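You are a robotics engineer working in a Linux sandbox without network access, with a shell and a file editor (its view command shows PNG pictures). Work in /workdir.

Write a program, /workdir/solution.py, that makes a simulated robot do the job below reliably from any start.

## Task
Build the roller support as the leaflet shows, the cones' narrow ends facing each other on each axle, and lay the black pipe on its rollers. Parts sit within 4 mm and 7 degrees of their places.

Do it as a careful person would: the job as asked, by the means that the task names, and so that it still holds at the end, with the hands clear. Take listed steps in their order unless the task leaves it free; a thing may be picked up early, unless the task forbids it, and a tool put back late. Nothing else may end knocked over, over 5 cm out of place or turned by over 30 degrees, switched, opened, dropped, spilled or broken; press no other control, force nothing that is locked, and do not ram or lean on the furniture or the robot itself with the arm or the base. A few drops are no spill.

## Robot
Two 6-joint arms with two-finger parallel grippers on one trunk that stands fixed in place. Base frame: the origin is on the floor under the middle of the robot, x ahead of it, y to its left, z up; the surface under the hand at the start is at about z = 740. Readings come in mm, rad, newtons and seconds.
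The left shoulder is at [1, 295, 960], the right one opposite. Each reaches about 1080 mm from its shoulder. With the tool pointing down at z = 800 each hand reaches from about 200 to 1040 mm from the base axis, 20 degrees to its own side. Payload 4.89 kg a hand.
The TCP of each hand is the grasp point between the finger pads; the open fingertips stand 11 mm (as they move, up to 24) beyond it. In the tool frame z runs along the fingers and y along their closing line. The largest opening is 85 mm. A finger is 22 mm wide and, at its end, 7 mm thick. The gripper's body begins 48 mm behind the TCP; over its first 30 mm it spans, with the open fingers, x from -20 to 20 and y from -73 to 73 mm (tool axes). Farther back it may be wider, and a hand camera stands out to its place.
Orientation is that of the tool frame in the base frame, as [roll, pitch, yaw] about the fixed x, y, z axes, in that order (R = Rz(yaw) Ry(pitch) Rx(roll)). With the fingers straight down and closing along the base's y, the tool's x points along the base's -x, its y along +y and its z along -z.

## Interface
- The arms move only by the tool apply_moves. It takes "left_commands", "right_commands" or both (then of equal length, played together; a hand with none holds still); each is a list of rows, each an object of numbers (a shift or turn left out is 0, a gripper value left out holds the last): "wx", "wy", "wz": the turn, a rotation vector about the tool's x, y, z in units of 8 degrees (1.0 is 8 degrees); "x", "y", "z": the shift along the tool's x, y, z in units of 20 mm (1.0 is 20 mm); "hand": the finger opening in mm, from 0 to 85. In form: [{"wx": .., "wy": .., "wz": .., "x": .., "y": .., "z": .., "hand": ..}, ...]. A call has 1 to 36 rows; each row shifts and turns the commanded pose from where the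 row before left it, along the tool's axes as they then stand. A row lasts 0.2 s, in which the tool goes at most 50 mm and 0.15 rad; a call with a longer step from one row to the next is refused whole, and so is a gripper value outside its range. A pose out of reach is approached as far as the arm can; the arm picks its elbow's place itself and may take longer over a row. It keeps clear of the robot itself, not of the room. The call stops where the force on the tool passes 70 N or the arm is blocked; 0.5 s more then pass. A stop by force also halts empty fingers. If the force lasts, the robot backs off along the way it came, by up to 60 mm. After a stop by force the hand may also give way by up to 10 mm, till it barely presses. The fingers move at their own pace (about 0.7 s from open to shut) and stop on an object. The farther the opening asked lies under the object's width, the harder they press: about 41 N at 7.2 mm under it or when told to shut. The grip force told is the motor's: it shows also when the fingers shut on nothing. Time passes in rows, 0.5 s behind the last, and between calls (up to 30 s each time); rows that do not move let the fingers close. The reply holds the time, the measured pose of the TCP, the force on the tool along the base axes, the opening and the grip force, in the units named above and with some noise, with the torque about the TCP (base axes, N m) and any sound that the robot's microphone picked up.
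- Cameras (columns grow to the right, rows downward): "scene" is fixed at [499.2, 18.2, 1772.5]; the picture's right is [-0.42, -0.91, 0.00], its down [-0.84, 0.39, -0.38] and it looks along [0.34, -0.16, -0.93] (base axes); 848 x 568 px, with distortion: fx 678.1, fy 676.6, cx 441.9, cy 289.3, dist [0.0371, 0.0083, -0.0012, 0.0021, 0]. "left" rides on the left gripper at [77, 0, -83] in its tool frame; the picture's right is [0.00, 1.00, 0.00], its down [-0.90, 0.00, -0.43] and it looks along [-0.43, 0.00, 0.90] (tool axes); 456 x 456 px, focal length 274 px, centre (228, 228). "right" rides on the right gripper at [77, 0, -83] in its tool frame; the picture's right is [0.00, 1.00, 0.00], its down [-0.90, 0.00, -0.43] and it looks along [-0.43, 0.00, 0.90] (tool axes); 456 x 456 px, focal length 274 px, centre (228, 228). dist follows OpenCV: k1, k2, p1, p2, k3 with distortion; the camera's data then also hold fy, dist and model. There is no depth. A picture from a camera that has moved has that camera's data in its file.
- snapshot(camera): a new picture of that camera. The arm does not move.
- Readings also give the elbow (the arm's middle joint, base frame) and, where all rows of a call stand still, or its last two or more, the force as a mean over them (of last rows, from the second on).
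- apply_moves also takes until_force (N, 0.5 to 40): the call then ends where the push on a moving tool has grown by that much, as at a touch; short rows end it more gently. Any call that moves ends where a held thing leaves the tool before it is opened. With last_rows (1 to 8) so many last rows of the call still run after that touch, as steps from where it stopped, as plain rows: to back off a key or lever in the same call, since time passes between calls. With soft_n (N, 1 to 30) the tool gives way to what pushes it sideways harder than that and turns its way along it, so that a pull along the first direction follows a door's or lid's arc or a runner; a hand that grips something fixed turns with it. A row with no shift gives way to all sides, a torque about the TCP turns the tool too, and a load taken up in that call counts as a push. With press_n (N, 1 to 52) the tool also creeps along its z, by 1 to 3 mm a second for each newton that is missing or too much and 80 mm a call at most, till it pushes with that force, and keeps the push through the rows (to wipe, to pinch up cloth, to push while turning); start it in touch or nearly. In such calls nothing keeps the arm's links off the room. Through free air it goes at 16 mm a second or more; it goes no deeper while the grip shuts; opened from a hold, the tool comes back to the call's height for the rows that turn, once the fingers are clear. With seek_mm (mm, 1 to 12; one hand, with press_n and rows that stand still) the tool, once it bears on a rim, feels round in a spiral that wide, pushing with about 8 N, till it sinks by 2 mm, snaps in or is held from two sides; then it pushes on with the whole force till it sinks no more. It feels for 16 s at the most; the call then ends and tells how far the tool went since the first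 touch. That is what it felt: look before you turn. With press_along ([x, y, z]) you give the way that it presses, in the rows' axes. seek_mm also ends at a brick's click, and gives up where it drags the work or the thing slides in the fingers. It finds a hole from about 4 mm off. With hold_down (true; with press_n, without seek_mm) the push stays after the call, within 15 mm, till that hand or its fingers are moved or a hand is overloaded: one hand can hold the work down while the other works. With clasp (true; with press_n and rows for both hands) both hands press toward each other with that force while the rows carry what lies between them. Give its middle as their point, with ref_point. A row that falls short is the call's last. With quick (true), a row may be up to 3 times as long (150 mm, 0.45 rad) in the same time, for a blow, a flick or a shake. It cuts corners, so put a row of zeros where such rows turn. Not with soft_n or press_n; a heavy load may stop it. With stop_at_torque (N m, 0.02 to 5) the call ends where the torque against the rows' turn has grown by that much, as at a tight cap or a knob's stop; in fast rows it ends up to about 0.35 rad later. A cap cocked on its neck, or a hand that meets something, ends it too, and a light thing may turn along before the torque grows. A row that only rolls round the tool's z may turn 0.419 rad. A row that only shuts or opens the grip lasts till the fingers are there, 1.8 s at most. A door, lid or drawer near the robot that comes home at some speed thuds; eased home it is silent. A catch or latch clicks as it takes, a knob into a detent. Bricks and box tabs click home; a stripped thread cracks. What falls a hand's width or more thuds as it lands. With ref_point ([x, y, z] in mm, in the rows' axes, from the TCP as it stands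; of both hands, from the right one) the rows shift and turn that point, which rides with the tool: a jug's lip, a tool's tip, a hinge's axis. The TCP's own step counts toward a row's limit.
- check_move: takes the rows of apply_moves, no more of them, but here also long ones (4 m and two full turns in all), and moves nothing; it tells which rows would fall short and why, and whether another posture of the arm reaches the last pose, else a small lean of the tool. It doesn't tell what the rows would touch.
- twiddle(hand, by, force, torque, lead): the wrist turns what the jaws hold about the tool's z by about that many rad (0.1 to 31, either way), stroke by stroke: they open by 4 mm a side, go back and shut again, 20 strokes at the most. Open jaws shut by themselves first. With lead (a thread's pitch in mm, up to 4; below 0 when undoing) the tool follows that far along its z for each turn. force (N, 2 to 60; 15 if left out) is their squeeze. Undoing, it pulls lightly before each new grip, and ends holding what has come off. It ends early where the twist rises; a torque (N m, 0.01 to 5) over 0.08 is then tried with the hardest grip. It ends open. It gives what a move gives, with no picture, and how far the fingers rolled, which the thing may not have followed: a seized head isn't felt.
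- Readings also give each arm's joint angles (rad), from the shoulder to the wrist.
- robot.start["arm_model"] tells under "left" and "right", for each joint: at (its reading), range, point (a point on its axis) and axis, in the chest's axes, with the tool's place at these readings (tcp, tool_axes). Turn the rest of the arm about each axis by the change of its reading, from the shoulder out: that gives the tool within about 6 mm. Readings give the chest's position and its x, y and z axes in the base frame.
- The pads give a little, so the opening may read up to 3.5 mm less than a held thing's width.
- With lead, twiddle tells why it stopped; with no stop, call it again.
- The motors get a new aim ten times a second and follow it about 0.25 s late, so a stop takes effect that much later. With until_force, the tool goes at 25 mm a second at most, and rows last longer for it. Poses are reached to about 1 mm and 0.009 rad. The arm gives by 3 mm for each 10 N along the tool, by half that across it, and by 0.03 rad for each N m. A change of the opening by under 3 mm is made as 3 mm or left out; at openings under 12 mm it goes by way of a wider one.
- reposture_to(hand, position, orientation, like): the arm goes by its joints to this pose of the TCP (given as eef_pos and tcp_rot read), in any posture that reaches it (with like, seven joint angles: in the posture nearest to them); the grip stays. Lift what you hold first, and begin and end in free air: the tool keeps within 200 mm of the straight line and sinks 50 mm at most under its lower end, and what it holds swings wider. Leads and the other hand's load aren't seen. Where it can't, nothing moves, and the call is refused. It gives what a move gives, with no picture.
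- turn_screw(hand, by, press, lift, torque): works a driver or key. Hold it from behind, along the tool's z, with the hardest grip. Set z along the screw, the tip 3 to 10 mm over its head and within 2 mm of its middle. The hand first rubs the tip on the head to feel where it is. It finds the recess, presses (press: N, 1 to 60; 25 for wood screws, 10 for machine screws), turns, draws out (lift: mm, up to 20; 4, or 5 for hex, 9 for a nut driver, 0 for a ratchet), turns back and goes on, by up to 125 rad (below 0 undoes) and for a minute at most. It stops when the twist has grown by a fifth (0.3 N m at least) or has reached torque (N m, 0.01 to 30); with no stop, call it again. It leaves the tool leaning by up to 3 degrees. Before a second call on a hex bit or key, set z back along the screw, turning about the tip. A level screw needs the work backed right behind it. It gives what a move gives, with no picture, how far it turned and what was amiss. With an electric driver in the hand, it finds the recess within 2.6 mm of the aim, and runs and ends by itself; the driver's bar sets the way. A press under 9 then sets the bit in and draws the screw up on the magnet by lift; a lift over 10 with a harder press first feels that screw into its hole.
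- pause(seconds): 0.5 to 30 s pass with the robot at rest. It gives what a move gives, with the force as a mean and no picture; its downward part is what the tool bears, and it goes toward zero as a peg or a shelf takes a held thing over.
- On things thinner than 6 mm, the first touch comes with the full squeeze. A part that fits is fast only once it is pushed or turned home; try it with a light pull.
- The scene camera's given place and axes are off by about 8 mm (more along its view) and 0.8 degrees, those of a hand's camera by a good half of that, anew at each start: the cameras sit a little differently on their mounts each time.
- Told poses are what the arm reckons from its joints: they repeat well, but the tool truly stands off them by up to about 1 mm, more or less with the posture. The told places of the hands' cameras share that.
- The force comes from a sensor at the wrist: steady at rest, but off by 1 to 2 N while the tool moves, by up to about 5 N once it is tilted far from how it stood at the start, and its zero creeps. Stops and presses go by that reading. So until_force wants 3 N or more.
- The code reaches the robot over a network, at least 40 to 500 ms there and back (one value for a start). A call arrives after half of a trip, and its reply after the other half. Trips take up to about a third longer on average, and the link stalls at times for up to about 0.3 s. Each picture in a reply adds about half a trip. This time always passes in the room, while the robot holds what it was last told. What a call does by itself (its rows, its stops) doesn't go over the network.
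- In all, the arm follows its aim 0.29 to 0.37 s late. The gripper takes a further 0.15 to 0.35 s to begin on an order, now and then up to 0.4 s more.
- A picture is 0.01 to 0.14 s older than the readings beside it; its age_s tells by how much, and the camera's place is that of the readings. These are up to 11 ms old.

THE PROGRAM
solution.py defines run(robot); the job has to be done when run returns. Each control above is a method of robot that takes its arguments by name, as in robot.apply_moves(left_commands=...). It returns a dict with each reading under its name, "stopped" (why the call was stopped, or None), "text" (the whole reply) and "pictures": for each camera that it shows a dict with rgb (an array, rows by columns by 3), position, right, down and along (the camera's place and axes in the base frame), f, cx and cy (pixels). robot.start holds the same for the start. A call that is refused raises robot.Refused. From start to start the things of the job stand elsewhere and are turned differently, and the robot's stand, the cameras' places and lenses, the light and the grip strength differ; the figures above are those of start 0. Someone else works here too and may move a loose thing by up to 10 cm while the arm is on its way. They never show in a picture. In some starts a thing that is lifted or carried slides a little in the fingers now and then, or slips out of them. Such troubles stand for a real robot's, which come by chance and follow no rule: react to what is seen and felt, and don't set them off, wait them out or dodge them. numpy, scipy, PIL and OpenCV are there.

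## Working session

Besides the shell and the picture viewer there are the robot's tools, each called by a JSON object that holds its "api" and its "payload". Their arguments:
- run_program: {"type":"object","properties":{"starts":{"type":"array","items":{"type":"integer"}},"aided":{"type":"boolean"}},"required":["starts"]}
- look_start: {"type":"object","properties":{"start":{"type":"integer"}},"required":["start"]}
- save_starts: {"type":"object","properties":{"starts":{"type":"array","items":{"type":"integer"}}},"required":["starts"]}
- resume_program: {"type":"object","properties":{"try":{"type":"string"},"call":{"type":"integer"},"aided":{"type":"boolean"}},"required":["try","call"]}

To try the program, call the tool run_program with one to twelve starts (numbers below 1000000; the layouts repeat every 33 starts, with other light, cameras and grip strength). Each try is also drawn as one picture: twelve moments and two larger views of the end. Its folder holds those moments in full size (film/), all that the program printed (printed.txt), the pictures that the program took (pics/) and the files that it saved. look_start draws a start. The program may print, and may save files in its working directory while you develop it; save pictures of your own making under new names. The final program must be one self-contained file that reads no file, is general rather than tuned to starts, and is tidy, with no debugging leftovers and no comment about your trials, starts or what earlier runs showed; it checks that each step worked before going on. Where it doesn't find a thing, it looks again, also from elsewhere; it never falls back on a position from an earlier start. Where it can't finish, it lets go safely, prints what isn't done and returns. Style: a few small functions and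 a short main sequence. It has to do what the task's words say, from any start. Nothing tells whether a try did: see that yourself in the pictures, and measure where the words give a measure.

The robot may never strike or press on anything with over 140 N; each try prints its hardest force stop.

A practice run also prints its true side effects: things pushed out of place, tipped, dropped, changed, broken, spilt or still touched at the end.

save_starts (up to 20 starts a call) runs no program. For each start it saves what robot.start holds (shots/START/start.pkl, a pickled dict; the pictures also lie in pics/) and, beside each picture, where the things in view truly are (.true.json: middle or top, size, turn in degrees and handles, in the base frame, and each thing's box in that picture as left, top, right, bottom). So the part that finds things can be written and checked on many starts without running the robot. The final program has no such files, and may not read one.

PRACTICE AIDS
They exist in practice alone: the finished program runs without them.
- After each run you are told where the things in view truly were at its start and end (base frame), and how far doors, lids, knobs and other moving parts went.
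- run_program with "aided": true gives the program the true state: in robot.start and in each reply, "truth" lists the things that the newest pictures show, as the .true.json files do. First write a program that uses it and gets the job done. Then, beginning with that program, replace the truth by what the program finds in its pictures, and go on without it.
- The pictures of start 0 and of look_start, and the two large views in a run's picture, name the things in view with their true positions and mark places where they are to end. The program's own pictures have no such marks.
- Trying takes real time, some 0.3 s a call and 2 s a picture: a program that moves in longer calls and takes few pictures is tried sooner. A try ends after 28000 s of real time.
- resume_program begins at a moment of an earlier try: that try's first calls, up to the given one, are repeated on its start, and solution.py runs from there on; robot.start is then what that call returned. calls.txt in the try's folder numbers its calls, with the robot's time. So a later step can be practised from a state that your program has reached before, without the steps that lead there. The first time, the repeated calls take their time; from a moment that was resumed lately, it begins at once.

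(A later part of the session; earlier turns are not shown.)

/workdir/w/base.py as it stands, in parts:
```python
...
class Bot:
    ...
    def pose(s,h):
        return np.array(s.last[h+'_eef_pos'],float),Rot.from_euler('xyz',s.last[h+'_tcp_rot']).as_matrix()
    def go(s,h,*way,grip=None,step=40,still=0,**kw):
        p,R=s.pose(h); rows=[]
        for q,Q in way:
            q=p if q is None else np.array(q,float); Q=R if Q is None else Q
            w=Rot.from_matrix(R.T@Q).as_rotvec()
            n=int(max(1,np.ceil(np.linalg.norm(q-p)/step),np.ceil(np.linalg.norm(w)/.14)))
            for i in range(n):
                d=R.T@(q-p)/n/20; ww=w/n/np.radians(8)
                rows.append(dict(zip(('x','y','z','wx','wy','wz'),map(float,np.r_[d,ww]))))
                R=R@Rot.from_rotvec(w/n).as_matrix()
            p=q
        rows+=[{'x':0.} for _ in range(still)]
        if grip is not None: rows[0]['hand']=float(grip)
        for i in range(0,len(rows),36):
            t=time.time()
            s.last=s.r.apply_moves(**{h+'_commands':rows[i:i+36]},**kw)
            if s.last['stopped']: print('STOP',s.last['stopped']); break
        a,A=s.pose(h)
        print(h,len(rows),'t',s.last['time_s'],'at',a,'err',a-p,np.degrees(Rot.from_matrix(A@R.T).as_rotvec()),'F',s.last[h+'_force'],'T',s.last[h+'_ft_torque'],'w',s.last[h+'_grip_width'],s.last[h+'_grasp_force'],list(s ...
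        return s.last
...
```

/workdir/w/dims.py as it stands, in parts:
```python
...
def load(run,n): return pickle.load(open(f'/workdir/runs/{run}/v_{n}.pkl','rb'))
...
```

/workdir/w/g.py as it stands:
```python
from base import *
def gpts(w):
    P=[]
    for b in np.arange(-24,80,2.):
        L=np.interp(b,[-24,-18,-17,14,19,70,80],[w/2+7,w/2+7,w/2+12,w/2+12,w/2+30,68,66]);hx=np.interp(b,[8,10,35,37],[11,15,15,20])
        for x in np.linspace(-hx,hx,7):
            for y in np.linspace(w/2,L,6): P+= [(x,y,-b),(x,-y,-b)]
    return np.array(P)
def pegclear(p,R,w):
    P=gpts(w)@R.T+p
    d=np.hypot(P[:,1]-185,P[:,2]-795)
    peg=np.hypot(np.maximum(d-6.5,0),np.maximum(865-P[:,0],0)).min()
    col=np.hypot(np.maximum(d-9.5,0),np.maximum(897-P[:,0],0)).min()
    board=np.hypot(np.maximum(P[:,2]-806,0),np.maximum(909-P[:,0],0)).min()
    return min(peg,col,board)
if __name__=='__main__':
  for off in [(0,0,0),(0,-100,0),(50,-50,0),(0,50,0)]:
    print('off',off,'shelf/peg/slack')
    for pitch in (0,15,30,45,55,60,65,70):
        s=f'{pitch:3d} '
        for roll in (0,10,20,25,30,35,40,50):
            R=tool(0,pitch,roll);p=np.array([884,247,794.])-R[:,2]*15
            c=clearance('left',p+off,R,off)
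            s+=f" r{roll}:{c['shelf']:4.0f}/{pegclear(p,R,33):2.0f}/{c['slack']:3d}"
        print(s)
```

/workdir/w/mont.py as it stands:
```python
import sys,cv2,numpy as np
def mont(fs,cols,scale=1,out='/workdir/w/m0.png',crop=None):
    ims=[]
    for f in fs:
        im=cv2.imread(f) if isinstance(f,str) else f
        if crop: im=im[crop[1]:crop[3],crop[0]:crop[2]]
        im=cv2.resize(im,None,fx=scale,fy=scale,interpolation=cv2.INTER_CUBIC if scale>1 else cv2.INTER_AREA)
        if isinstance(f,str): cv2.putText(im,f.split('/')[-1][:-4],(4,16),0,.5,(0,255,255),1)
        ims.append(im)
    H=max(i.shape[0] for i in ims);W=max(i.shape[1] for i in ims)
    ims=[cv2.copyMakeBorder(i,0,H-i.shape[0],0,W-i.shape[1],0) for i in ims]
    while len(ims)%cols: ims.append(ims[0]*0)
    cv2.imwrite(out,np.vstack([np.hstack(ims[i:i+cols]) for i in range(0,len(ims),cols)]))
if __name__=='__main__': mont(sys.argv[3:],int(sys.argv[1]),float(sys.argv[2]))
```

View /workdir/w/m0.png

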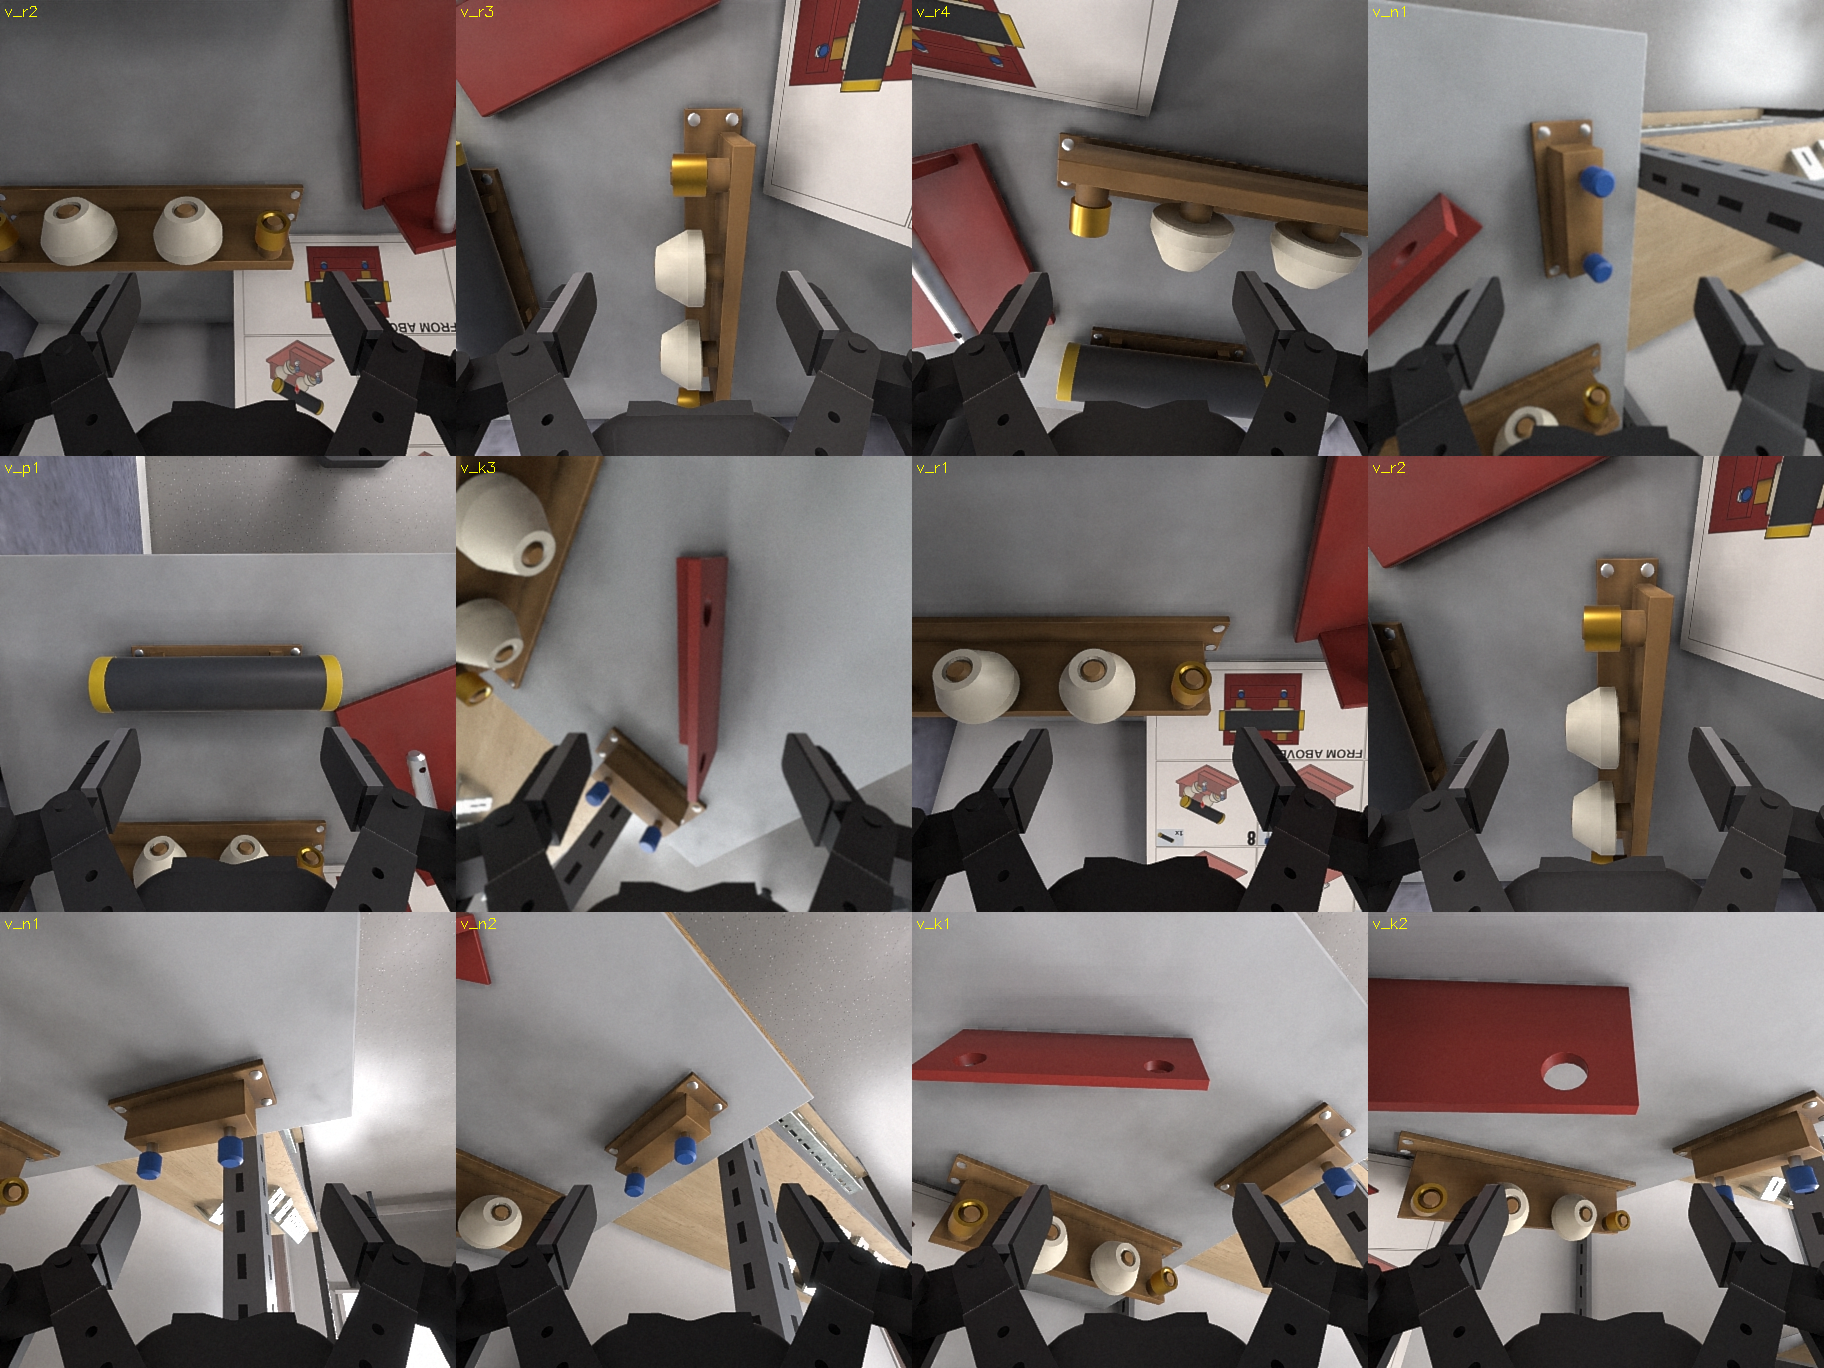

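```bash
mkdir -p /workdir/s && cd /workdir/s && cat > a_geom.py <<'EOF'
"""Build the roller support and lay the pipe on its rollers.

Every thing is modelled as a few convex solids. The same models are fitted to the hand
cameras' pictures and used to choose grips and paths. Lengths are in mm, angles in degrees,
and a pose is a 4 x 4 matrix in the base frame.
"""
from itertools import product

import cv2
import numpy as np
from scipy.ndimage import gaussian_filter1d
from scipy.spatial import ConvexHull
from scipy.spatial.transform import Rotation

X, Y, Z = np.eye(3)
TABLE = 740


class Trouble(Exception):
    """A step did not work."""


# ---------------------------------------------------------------- poses

def shift(*place):
    pose = np.eye(4)
    pose[:3, 3] = np.hstack(place)
    return pose


def turn(axis, degrees=1):
    pose = np.eye(4)
    pose[:3, :3] = Rotation.from_rotvec(np.multiply(axis, degrees), degrees=True).as_matrix()
    return pose


def apply(pose, points):
    return points @ pose[:3, :3].T + pose[:3, 3]


def unit(vectors):
    return vectors / np.maximum(np.linalg.norm(vectors, axis=-1, keepdims=True), 1e-9)


def offset(pose, other):
    """The shift and the rotation vector that lead from pose to other, in pose's axes."""
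    step = inv(pose) @ other
    return step[:3, 3], Rotation.from_matrix(step[:3, :3]).as_rotvec(degrees=True)


inv, norm = np.linalg.inv, np.linalg.norm
DOWN = turn(Y, 180)


# ---------------------------------------------------------------- shapes

class Solid:
    """A convex body of one paint."""
    BEVELS = unit(np.array([d for d in product((-1, 0, 1), repeat=3) if any(d)]))

    def __init__(self, paint, corners):
        self.paint, self.corners = paint, np.array(corners, float)
        faces = ConvexHull(self.corners).equations[:, :3]
        self.normals = np.unique(np.vstack([faces, self.BEVELS]).round(5), axis=0)
        self.limits = (self.corners @ self.normals.T).max(0)
        self.low, self.high = self.corners.min(0), self.corners.max(0)

    def distance(self, points):
        return (points @ self.normals.T - self.limits).max(-1)

    def hit(self, origin, rays):
        """How far each ray runs before it enters the body."""
        slope = rays @ self.normals.T
        reach = (self.limits - self.normals @ origin) / np.where(slope == 0, 1e-9, slope)
        enter = np.where(slope < 0, reach, -np.inf).max(1)
        leave = np.where(slope < 0, np.inf, reach).min(1)
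        return np.where((0 < enter) & (enter < leave), enter, np.inf)


def box(paint, xs, ys, zs):
    return Solid(paint, list(product(xs, ys, zs)))


def lathe(paint, profile, y=0, z=0):
    """A turned body along x; its profile is pairs of x and radius."""
    angles = np.arange(32) * np.pi / 16
    return Solid(paint, [(x, y + r * np.cos(a), z + r * np.sin(a)) for x, r in profile for a in angles])


EOF
cat > b_models.py <<'EOF'
AXLE_Y, AXLE_Z, AXLE_END, HOLE = (-50, 50), 55, -121.5, -109
PEG_Y, PEG_Z = {'sleeve': (-387, -183, 183, 387), 'cone': (-325, -245, 245, 325)}, 54.7


def bench_shape():
    """The fixtures, from the table top midway between the racks' peg collars."""
    solids = [box('wood', (-224, -86), (370, 410), (0, 4)), box('wood', (-222, -130), (378, 402), (4, 30)),
              box('wood', (-210, -150), (-350, -190), (0, 4))]
    for side in (-1, 1):
        solids += [box('wood', (-14, 30), (side * 150, side * 420), (0, 4)),
                   box('wood', (12.5, 24.5), (side * 168, side * 402), (4, 66))]
    for kind, length in (('sleeve', 20), ('cone', 32)):
        for y in PEG_Y[kind]:
            solids += [lathe('wood', [(0, 6.5), (2 - length, 6.5), (-length, 4.5)], y, PEG_Z),
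                       lathe('wood', [(0, 9.5), (12.5, 9.5)], y, PEG_Z)]
    return solids


SHAPES = {
    'bench': bench_shape(),
    'chair': [box('red', (-159, 11), (-90, 90), (0, 10)), box('red', (0, 8), (-75, 75), (10, 69))]
             + [lathe('steel', [(0, 6.5), (AXLE_END + 3, 6.5), (AXLE_END, 3.5)], y, AXLE_Z) for y in AXLE_Y],
    'sleeve': [lathe('brass', [(-9, 12), (9, 12)])],
    'cone': [lathe('cream', [(-15, 14), (5, 25), (15, 25)])],
    'cheek': [box('red', (-75, 75), (-3, 3), (-45, 14)), box('red', (-75, 75), (3, 31), (-45, -40))],
    'pin': [lathe('blue', [(-24.5, 8), (-5.5, 8)]), lathe('steel', [(-5.5, 4), (1.5, 4)]),
            lathe('steel', [(1.5, 2.2), (24.5, 2.2)])],
    'pipe': [lathe('black', [(-88, 24), (88, 24)])]
            + [lathe('yellow', [(end * 88, 25), (end * 100, 25)]) for end in (-1, 1)],
}


def fingertip(opening):
    """How far the fingertips stand beyond the TCP."""
    return 24 - 13 * (opening / 85) ** 3


def hand_shape(opening):
    tip, half = fingertip(opening), opening / 2
    solids = [box('hand', (-20, 20), (-73, 73), (-80, -48))]
    for side in (-1, 1):
        link = [(14, half + 3, tip - 34), (14, half + 16, tip - 34), (16, half + 32, tip - 42),
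                (20, 73, -62), (20, min(half + 3, 20), -62)]
        solids += [box('hand', (-11.5, 11.5), (side * half, side * (half + 13)), (tip - 38, tip)),
                   Solid('hand', [(s * x, side * y, z) for x, y, z in link for s in (-1, 1)])]
    return solids


class Thing:
    def __init__(self, kind, pose, solids=None):
        self.kind, self.pose, self.solids = kind, pose, solids or SHAPES[kind]


EOF
cat > c_vision.py <<'EOF'
# ---------------------------------------------------------------- seeing

PAINTS = {'table': (140, 140, 140), 'steel': (170, 170, 170), 'hand': (30, 30, 30), 'black': (55, 55, 58),
          'red': (140, 45, 42), 'brass': (165, 120, 30), 'yellow': (210, 175, 35), 'wood': (120, 85, 45),
          'blue': (50, 90, 165), 'cream': (185, 177, 157)}
PAINT = {name: number for number, name in enumerate(PAINTS)}
COLOURS = np.array(list(PAINTS.values()), float)


def contrast(front, back):
    """The mix of R, G and B in which the front paint stands out, whatever the shading."""
    step = COLOURS[front] - COLOURS[back]
    hue = step - step.mean(-1, keepdims=True)
    dark_on_grey = (front == PAINT['black']) & (back == PAINT['table'])
    return unit(hue) * (norm(hue, axis=-1) > 15)[:, None] + .3 * unit(step) * dark_on_grey[:, None]


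class View:
    """One picture of a hand's camera."""

    def __init__(self, arm, picture):
        self.arm, self.focal = arm, picture['f']
        self.rgb = (picture['rgb'] / arm.white).astype(np.float32)
        self.centre = np.array([picture['cx'], picture['cy']]) - .5
        self.told = shift(picture['position'])
        self.told[:3, :3] = np.transpose([picture['right'], picture['down'], picture['along']])
        self.hand = Thing('hand', arm.pose, hand_shape(arm.opening))

    @property
    def camera(self):
        return self.told @ self.arm.mount

    def project(self, points):
        local = apply(inv(self.camera), points)
        return local[..., :2] / np.maximum(local[..., 2:], 1) * self.focal + self.centre

    def rays(self, pixels):
        return unit(np.c_[(pixels - self.centre) / self.focal, np.ones(len(pixels))] @ self.camera[:3, :3].T)

    def inside(self, pixels):
        return ((pixels > 2) & (pixels < 2 * self.centre - 2)).all(-1)

    def cast(self, things, pixels):
        """The paint that the models show at each pixel, and how far away it is."""
        rays, paint = self.rays(pixels), np.zeros(len(pixels), int)
        depth = np.full(len(pixels), np.inf)
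        for thing in things + [self.hand]:
            eye, local = apply(inv(thing.pose), self.camera[:3, 3]), rays @ thing.pose[:3, :3]
            for solid in thing.solids:
                middle, size = (solid.low + solid.high) / 2 - eye, norm(solid.high - solid.low) / 2
                near = np.flatnonzero(middle @ middle - (local @ middle) ** 2 < size ** 2)
                reach = solid.hit(eye, local[near])
                first = reach < depth[near]
                paint[near[first]], depth[near[first]] = PAINT[solid.paint], reach[first]
        return paint, depth

    def outline(self, thing, things):
        """Visible points on a thing's outline, their outward ways in the picture, and the paints on both sides."""
        rows = [np.zeros((0, 6))]
        for solid in thing.solids:
            corners = apply(thing.pose, solid.corners)
            if apply(inv(self.camera), corners)[:, 2].min() < 15:
                continue
            pixels = self.project(corners)
            ring = cv2.convexHull(pixels.astype(np.float32), returnPoints=False)[:, 0]
            ring = np.r_[ring, ring[0]]
            sides = np.diff(pixels[ring], axis=0)
            ends = np.r_[0, np.cumsum(norm(sides, axis=1))]
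            along = np.arange(.5, ends[-1], np.clip(ends[-1] / 150, 1.5, 5))
            points = np.transpose([np.interp(along, ends, values) for values in corners[ring].T])
            outward = unit(sides[np.searchsorted(ends, along) - 1, ::-1] * (1, -1))
            rows.append(np.c_[points, outward, np.full(len(along), PAINT[solid.paint])])
        rows = np.vstack(rows)
        rows = rows[self.inside(self.project(rows[:, :3]))]
        points, outward, front = rows[:, :3], rows[:, 3:5], rows[:, 5].astype(int)
        probes = self.project(points) + np.array([-2, -.3, .3, 2])[:, None, None] * outward
        paint, depth = (found.reshape(4, -1) for found in self.cast(things, probes.reshape(-1, 2)))
        seen = (paint[0] == front) & (paint[1] == front) & (paint[2] == paint[3])
        seen &= depth[1:3].min(0) > norm(points - self.camera[:3, 3], axis=1) - 25
        seen &= contrast(front, paint[3]).any(1)
        return points[seen], outward[seen], front[seen], paint[3, seen]

    def edges(self, points, outward, front, back, reach):
        """How many pixels outward of each outline point the picture's edge lies, and how clear it is."""
        steps = np.arange(-reach - 3, reach + 3.1, .5)
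        line = (self.project(points)[:, None] + steps[:, None] * outward[:, None]).astype(np.float32)
        colours = cv2.remap(self.rgb, line, None, cv2.INTER_LINEAR, borderMode=cv2.BORDER_REPLICATE)
        fall = -2 * gaussian_filter1d(np.einsum('nsc,nc->ns', colours, contrast(front, back)), 2, order=1)
        best = fall[:, 6:-6].argmax(1) + 6
        before, peak, after = (fall[np.arange(len(best)), best + i] for i in (-1, 0, 1))
        error = steps[best] + .25 * (before - after) / np.minimum(before - 2 * peak + after, -1e-6)
        found = (peak >= np.maximum(before, after)) & (peak > 1.5)
        return np.where(found, error, reach), found * np.minimum(peak / 6, 1)

    def pull(self, points, outward, frame):
        """Pixels that outline points move outward for each mm and degree that a frame moves."""
        local = apply(inv(self.camera), points)
        grade = np.c_[outward, -(outward * local[:, :2]).sum(1) / local[:, 2]] * self.focal / local[:, 2:]
        grade = grade @ self.camera[:3, :3].T @ frame[:3, :3]
        return np.c_[grade, np.radians(np.cross(apply(inv(frame), points), grade))]


def nudge(step):
    return shift(step[:3]) @ turn(step[3:6])


def fit(views, things, free, reach=8, calibrate=False):
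    """Move the free things (a dict of how far each may shift and turn, in its own axes) onto the pictures' edges.

    With calibrate the camera's mount is fitted too. Returns for each free thing the share of its
    outline that is confirmed.
    """
    arm, moving = views[0].arm, list(free)
    starts, mount = [thing.pose for thing in moving], arm.mount
    mount_play = [6, 6, 6, 1, 1, 1] if calibrate else [1e-6] * 6
    play = np.concatenate([*free.values(), mount_play, [.3] * len(PAINTS)])
    state, last = np.zeros(len(play)), 6 * len(moving)
    for reach in (reach, reach, max(reach / 2, 2), max(reach / 4, 2), 2):
        grades, errors, weights, owners = [np.zeros((0, len(play)))], [[]], [[]], [[]]
        for view, (number, thing) in product(views, enumerate(moving)):
            points, outward, front, back = view.outline(thing, things)
            if len(points):
                error, weight = view.edges(points, outward, front, back, reach)
                grade = np.c_[np.zeros((len(points), last)), -view.pull(points, outward, view.camera),
                              np.eye(len(PAINTS))[front]]
                grade[:, 6 * number:6 * number + 6] = view.pull(points, outward, thing.pose)
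                grades.append(grade), weights.append(weight), owners.append([number] * len(points))
                errors.append(error + grade[:, :last + 6] @ state[:last + 6])
        grade, error, weight, owner = map(np.concatenate, (grades, errors, weights, owners))
        for spread in np.geomspace(reach, reach / 5, 6):
            trust = weight / (1 + ((error - grade @ state) / spread) ** 2) ** 2 / spread ** 2 / 4
            state = np.linalg.solve(grade.T * trust @ grade + np.diag(play ** -2.), grade.T * trust @ error)
        for number, thing in enumerate(moving):
            thing.pose = starts[number] @ nudge(state[6 * number:])
        arm.mount = mount @ nudge(state[last:])
    good = (weight > 0) & (abs(error - grade @ state) < 1)
    return {thing: good[owner == number].sum() / ((owner == number).sum() + 10) for number, thing in enumerate(moving)}


EOF
cat > dev.py <<'EOF'
import pickle,sys,time,glob,json,os
sys.path.insert(0,'/workdir/w')
from mont import mont
for f in sorted(glob.glob('/workdir/s/[a-f]_*.py')): exec(compile(open(f).read(),f,'exec'))
np.set_printoptions(precision=2,suppress=True,linewidth=170)
class FakeArm:
    def __init__(s,mount=None,white=(1,1,1)): s.mount=np.eye(4) if mount is None else mount; s.white=np.array(white,float)
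def posed(d,h):
    T=shift(d[h+'_eef_pos']);T[:3,:3]=Rotation.from_euler('xyz',d[h+'_tcp_rot']).as_matrix();return T
def oldview(arm,run,n):
    d=pickle.load(open(glob.glob(f'/workdir/runs/{run}_*/v_{n}.pkl')[0],'rb'));h=d['cam']
    arm.pose=posed(d,h);arm.opening=d[h+'_grip_width'];v=View(arm,d['pic']);v.name=h;v.d=d;return v
def draw(v,things,only=None,s=2,hand=True,reach=2):
    im=cv2.resize(np.clip(v.rgb[...,::-1],0,255).astype(np.uint8),None,fx=s,fy=s,interpolation=cv2.INTER_CUBIC)
    for t in only or things:
        P,o,f,b=v.outline(t,things)
        if not len(P): continue
        e,w=v.edges(P,o,f,b,reach)
        for u,ee,ww in zip(v.project(P),e,w):
            cv2.circle(im,tuple(np.round((u+.5)*s-.5).astype(int).tolist()),0 if s<3 else 1,(0,255,0) if ww>0 and abs(ee)<1 else (255,0,255),-1)
    if hand:
        for so in v.hand.solids:
            cv2.polylines(im,[cv2.convexHull(np.round((v.project(apply(v.hand.pose,so.corners))+.5)*s).astype(np.int32))],True,(255,200,0),1)
    return im
def show(T): return f'{T[:3,3]} {Rotation.from_matrix(T[:3,:3]).as_euler("xyz",degrees=True)}'
ON_TABLE_=[20,20,1,.1,.1,10]
EOF
cat > t1.py <<'EOF'
exec(open('/workdir/s/dev.py').read())
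arm=FakeArm()
V=[oldview(arm,'005',n) for n in ['c2','c3','c4','c5','c6']]
chair=Thing('chair',shift(796+74*.927,-180+74*.375,740)@turn(Z,22))
t=time.time();print(fit(V,[chair],{chair:ON_TABLE_},14,True).values(),time.time()-t,show(chair.pose),show(arm.mount))
print(fit(V,[chair],{chair:ON_TABLE_},3,True).values(),show(chair.pose),show(arm.mount))
bench=Thing('bench',shift(896.5,-140,740))
th=[chair,bench]
for k,x in (('sleeve',-9),('cone',-15)):
    for y in PEG_Y[k]: th.append(Thing(k,bench.pose@shift(x,y,54)))
for x in (690,750): th.append(Thing('pin',shift(x,250,774.5)@turn(Y,90)))
th.append(Thing('pipe',shift(716,-410,770)@turn(Z,90)))
W=[oldview(arm,*a) for a in [('005','r3'),('006','r1'),('006','n1'),('007','p0a'),('005','p1'),('007','s1a')]]
print([w.name for w in W])
mont([draw(v,th,s=1.4) for v in W],3)
EOF
python3 t1.py
```

```text
dict_values([np.float64(0.8727544910179641)]) 0.14092040061950684 [ 864.66 -152.63  741.76] [-0.07 -0.03 21.93] [-0.89  2.56 -9.59] [0.49 0.03 0.1 ]
dict_values([np.float64(0.871807711567351)]) [ 864.66 -152.67  742.03] [-0.11 -0.09 21.91] [-0.85  2.86 -9.81] [0.56 0.02 0.13]
['right', 'right', 'right', 'right', 'right', 'right']
```

View /workdir/w/m0.png

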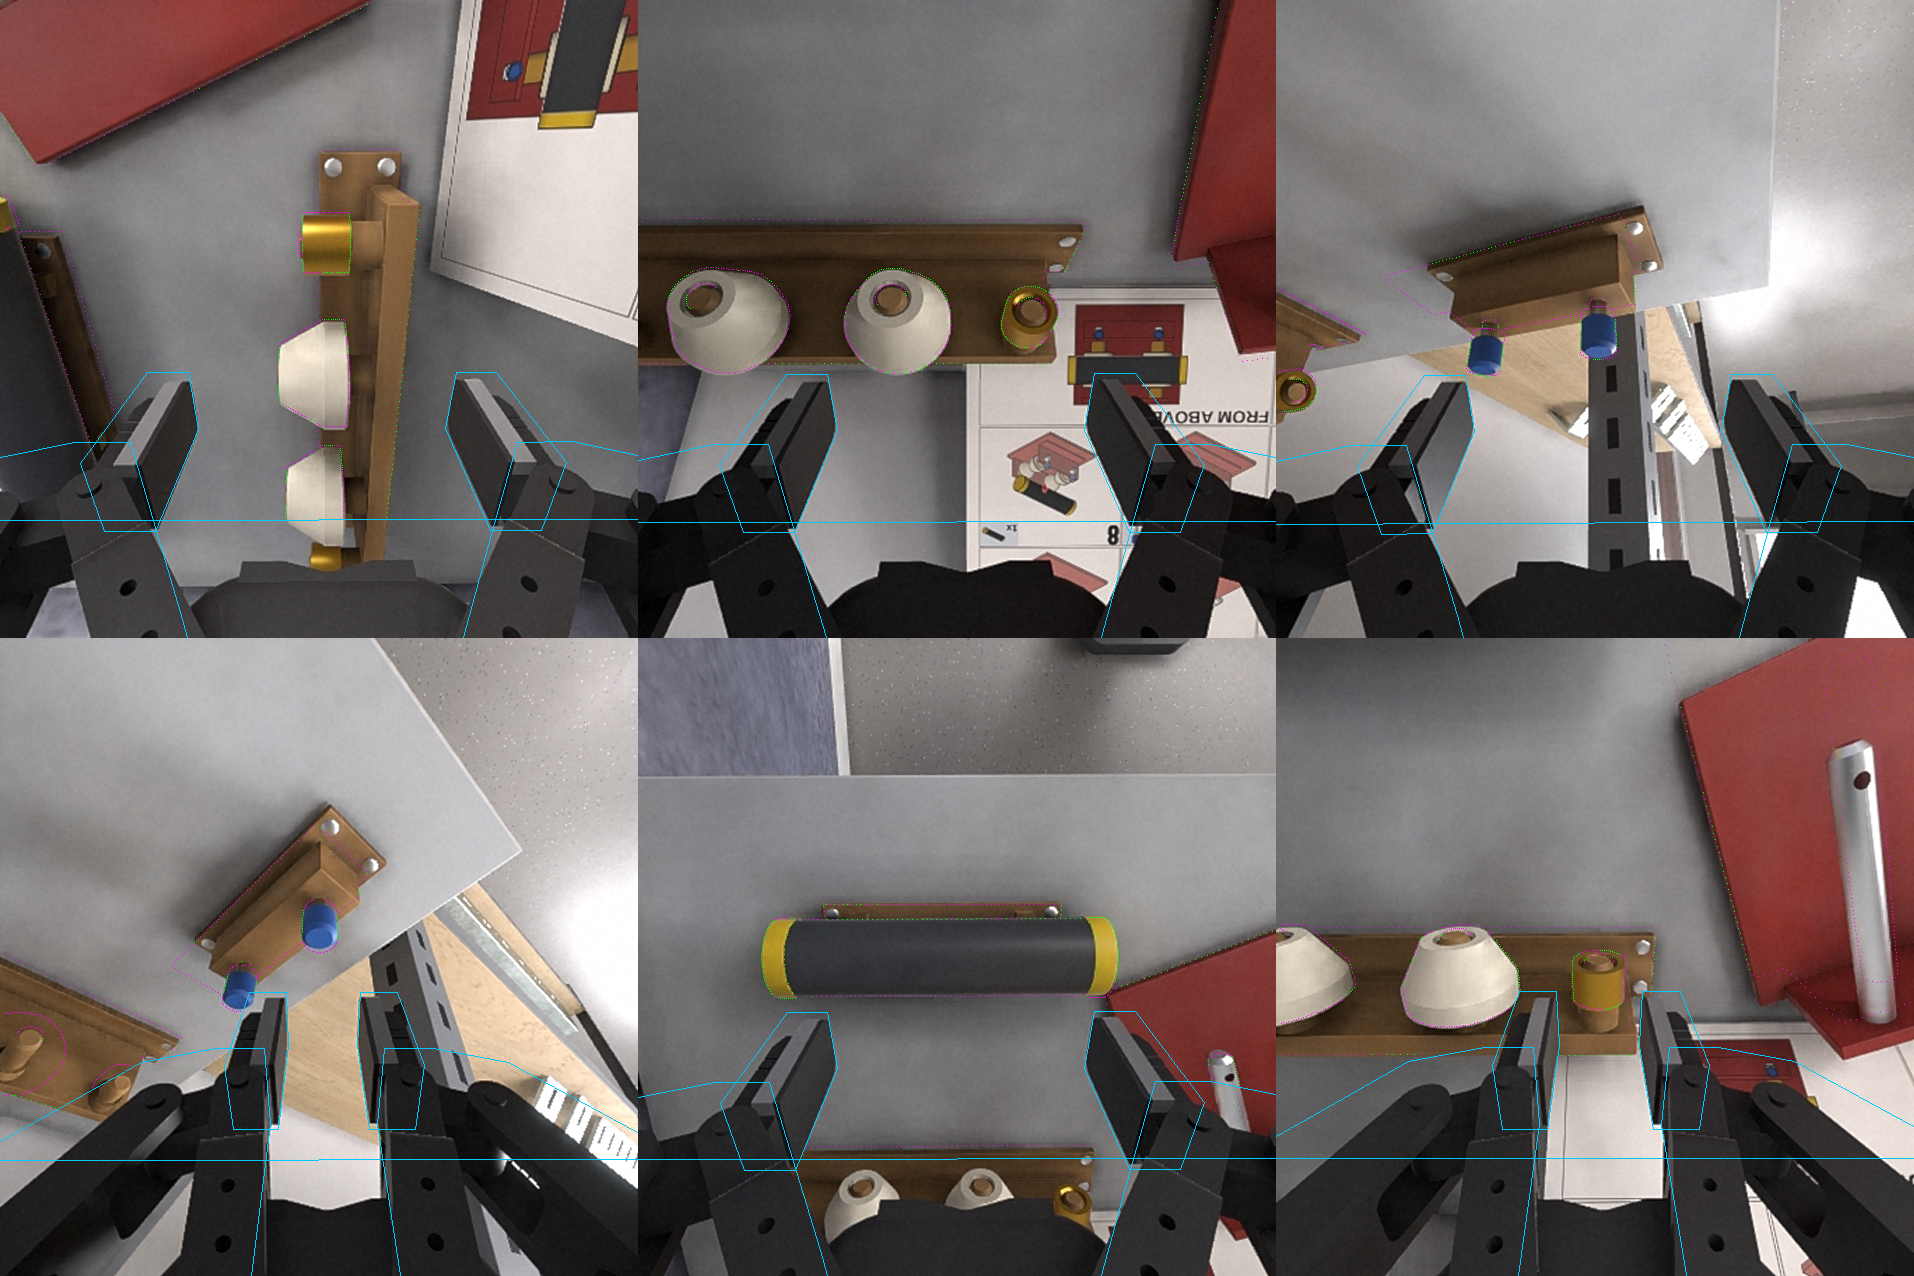

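```bash
cd /workdir/s && cat > dimfit.py <<'EOF'
exec(open('/workdir/s/dev.py').read())
def weights(v,th,P):
    """interpolation matrix of outline points over all corners of the thing"""
    C=[apply(th.pose,s.corners) for s in th.solids];W=np.zeros((len(P),sum(map(len,C))));best=np.full(len(P),1e9);k=0
    for c in C:
        if apply(inv(v.camera),c)[:,2].min()>=15:
            r=cv2.convexHull(v.project(c).astype(np.float32),returnPoints=False)[:,0]
            for i,j in zip(r,np.roll(r,-1)):
                d=c[j]-c[i];t=np.clip((P-c[i])@d/(d@d),0,1);e=norm(c[i]+t[:,None]*d-P,axis=1);m=e<best
                W[m]=0;W[m,k+i]=1-t[m];W[m,k+j]=t[m];best[m]=e[m]
        k+=len(c)
    return W
def dimfit(views,build,p0,free,reaches=(8,5,3,2,2,2),vplay=(.4,.4,.4,.08,.08,.08),use=lambda v,t:True,cal=True,pplay=10):
    p=dict(p0);arms=list({id(v.arm):v.arm for v in views}.values());m0=[a.mount.copy() for a in arms];t0=[v.told.copy() for v in views]
    nf=len(free);na=len(arms);nv=len(views);nb=len(PAINTS)
    play=np.r_[[pplay]*nf,([6,6,6,1,1,1] if cal else [1e-6]*6)*na,list(vplay)*nv,[.3]*nb*na];st=np.zeros(len(play))
    for reach in reaches:
        T=build(p);cor=lambda th:np.vstack([apply(th.pose,s.corners) for s in th.solids])
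        D=[[(cor(b)-cor(a))/.01 for a,b in zip(T,build({**p,f:p[f]+.01}))] for f in free]
        G=[];E=[];Wt=[]
        for iv,v in enumerate(views):
            ia=arms.index(v.arm);TT=[t for t in T if use(v,t)]
            for it,th in enumerate(T):
                if th not in TT: continue
                P,o,f,b=v.outline(th,TT)
                if not len(P): continue
                e,w=v.edges(P,o,f,b,reach);g=np.zeros((len(P),len(play)));J=v.pull(P,o,np.eye(4))[:,:3];W=weights(v,th,P)
                for k in range(nf): g[:,k]=((W@D[k][it])*J).sum(1)
                g[:,nf+6*ia:][:,:6]=g[:,nf+6*na+6*iv:][:,:6]=-v.pull(P,o,v.camera)
                e=e+g@st;g[np.arange(len(P)),nf+6*na+6*nv+nb*ia+f]=1
                G.append(g);E.append(e);Wt.append(w)
        g,e,w=map(np.concatenate,(G,E,Wt))
        for sp in np.geomspace(reach,reach/5,6):
            tr=w/(1+((e-g@st)/sp)**2)**2/sp**2/4;H=g.T*tr@g+np.diag(play**-2.);st=np.linalg.solve(H,g.T*tr@e)
        for k,f in enumerate(free): p[f]=p0[f]+st[k]
        for k,a in enumerate(arms): a.mount=m0[k]@nudge(st[nf+6*k:])
        for k,v in enumerate(views): v.told=t0[k]@v.arm.mount@nudge(st[nf+6*na+6*k:])@inv(v.arm.mount)
    sd=np.sqrt(np.diag(np.linalg.inv(H)))
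    print(' '.join(f'{f}={p[f]:.2f}({sd[k]:.2f})' for k,f in enumerate(free)))
    print('med',np.median(abs(e-g@st)[w>0]).round(3),len(e),[show(a.mount) for a in arms],'bias',st[nf+6*na+6*nv:])
    print('view rms',st[nf+6*na:nf+6*na+6*nv].reshape(-1,6).std(0))
    return p
EOF
cat > t2.py <<'EOF'
exec(open('/workdir/s/dimfit.py').read())
arm=FakeArm(nudge([-1.2,2.6,-9.5,.53,.1,.2]))
names=[('005',n) for n in 'c2 c3 c4 c5 c6 r2 r3 r4 p1'.split()]+[('006',n) for n in 'r1 r2 n1 n2 k1 k2 k3'.split()]+[('007',n) for n in 's1a p0a p1a pi0 k0'.split()]
V=[oldview(arm,*a) for a in names]
for v,n in zip(V,names): v.n=n
p0=dict(cx=864.6,cy=-152.6,cyaw=22,cb0=-159,cb1=11,cbw=90,cbh=10,cwt=8,cww=75,cwh=69,ay=50,az=55,ae=-121.5,
 bx=896.5,by=-140,bz=740,rx0=-11.5,rx1=30,ry0=151,ry1=419,rh=4,bx0=12.5,bx1=24.5,by0=168,by1=402,bh=66,
 nx0=-237,nx1=-116,ny0=370,ny1=410,nbx0=-221,nbx1=-131,nby0=378,nby1=402,nbh=30,dx0=-210,dx1=-150,dy0=-348,dy1=-192,
 sx=-9,sz=54,sl=9,sr=12,kx=-15.2,kz=54,kl=15,kb=5,kR=25,kr=14,ph0=799,ph1=780,pr=8,px=-176.5,py=390,
 ux=-180.5,uy=-270,uz=30,ul=100,uc=88,ur=24,uR=25,
 ex=733,ey=25,eyaw=124,ew=75,et=6,ef=34,efh=5,eh=59)
def build(p):
    g=type('o',(),p)
    B=shift(g.bx,g.by,g.bz)
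    T=[Thing('chair',shift(g.cx,g.cy,g.bz)@turn(Z,g.cyaw),[box('red',(g.cb0,g.cb1),(-g.cbw,g.cbw),(0,g.cbh)),box('red',(0,g.cwt),(-g.cww,g.cww),(g.cbh,g.cwh))]+[lathe('steel',[(0,6.5),(g.ae+3,6.5),(g.ae,3.5)],y,g.az) for y in (-g.ay,g.ay)])]
    s=[box('wood',(g.nx0,g.nx1),(g.ny0,g.ny1),(0,g.rh)),box('wood',(g.nbx0,g.nbx1),(g.nby0,g.nby1),(g.rh,g.nbh)),box('wood',(g.dx0,g.dx1),(g.dy0,g.dy1),(0,g.rh))]
    for side in (-1,1): s+=[box('wood',(g.rx0,g.rx1),(side*g.ry0,side*g.ry1),(0,g.rh)),box('wood',(g.bx0,g.bx1),(side*g.by0,side*g.by1),(g.rh,g.bh))]
    T.append(Thing('bench',B,s))
    for y in PEG_Y['sleeve']: T.append(Thing('sleeve',B@shift(g.sx,y,g.sz),[lathe('brass',[(-g.sl,g.sr),(g.sl,g.sr)])]))
    for y in PEG_Y['cone']: T.append(Thing('cone',B@shift(g.kx,y,g.kz),[lathe('cream',[(-g.kl,g.kr),(g.kb,g.kR),(g.kl,g.kR)])]))
    for x in (-30,30): T.append(Thing('pin',B@shift(g.px+x,g.py,-740)@turn(Y,90),[lathe('blue',[(-g.ph0,g.pr),(-g.ph1,g.pr)])]))
    T.append(Thing('pipe',B@shift(g.ux,g.uy,g.uz)@turn(Z,90),[lathe('black',[(-g.uc,g.ur),(g.uc,g.ur)])]+[lathe('yellow',[(e*g.uc,g.uR),(e*g.ul,g.uR)]) for e in (-1,1)]))
    T.append(Thing('cheek',shift(g.ex,g.ey,g.bz)@turn(Z,g.eyaw)@shift(0,-17,0),[box('red',(-g.ew,g.ew),(0,g.et),(0,g.eh)),box('red',(-g.ew,g.ew),(g.et,g.ef),(0,g.efh))]))
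    return T
def use(v,t):
    if t.kind=='cheek': return v.n[0]=='006' and v.n[1][0]=='k'
    if v.n[0]=='007': return t.kind=='bench' or (t.kind=='pipe' and v.n[1]=='pi0') or (t.kind in('cone','sleeve') and v.n[1]=='s1a') or (t.kind=='pin' and v.n[1] in('p0a','k0'))
    return True
fixed='bx by cwt et'.split()
p=dimfit(V,build,p0,[k for k in p0 if k not in fixed],use=use)
T=build(p)
mont([draw(v,[t for t in T if use(v,t)],s=1.4,hand=False) for v in [V[i] for i in (0,6,11,13,17,19)]],3)
EOF
time python3 t2.py
```

```text
cx=864.91(0.16) cy=-152.20(0.15) cyaw=21.67(0.03) cb0=-158.62(0.23) cb1=10.90(0.25) cbw=89.74(0.14) cbh=8.82(0.27) cww=74.64(0.19) cwh=67.25(0.22) ay=50.35(0.06) az=54.51(0.15) ae=-121.02(0.18) bz=741.31(0.36) rx0=-11.16(0.17) rx1=28.29(0.20) ry0=150.23(0.12) ry1=418.85(0.36) rh=4.71(0.24) bx0=13.12(0.70) bx1=24.28(0.16) by0=165.30(0.12) by1=404.26(0.53) bh=64.49(0.18) nx0=-235.91(0.18) nx1=-116.86(0.21) ny0=368.07(0.18) ny1=411.09(0.28) nbx0=-221.00(0.18) nbx1=-131.89(0.25) nby0=376.21(0.30) nby1=403.26(0.23) nbh=32.67(0.23) dx0=-211.26(0.21) dx1=-151.49(0.18) dy0=-349.60(0.41) dy1=-189.83(0.18) sx=-8.86(0.14) sz=53.23(0.12) sl=9.11(0.08) sr=11.72(0.11) kx=-14.98(0.15) kz=52.98(0.13) kl=15.01(0.11) kb=5.17(0.23) kR=25.14(0.14) kr=14.02(0.12) ph0=796.24(0.19) ph1=782.73(0.18) pr=7.95(0.09) px=-176.51(0.16) py=389.64(0.19) ux=-180.90(0.15) uy=-269.98(0.15) uz=27.81(0.17) ul=100.29(0.15) uc=87.86(0.13) ur=23.56(0.13) uR=24.28(0.12) ex=731.84(3.91) ey=24.97(5.89) eyaw=123.56(0.06) ew=75.63(7.07) ef=32.95(0.33) efh=-0.41(0.51) eh=52.46(0.44)
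med 0.186 11535 ['[-1.21  2.24 -9.77] [0.42 0.13 0.42]'] bias [ 0.    0.16  0.    0.25 -0.36 -0.06 -0.01  0.18 -0.13  0.18]
view rms [0.28 0.17 0.17 0.03 0.04 0.02]
real	0m10.375s
user	0m11.537s
sys	0m0.282s
```

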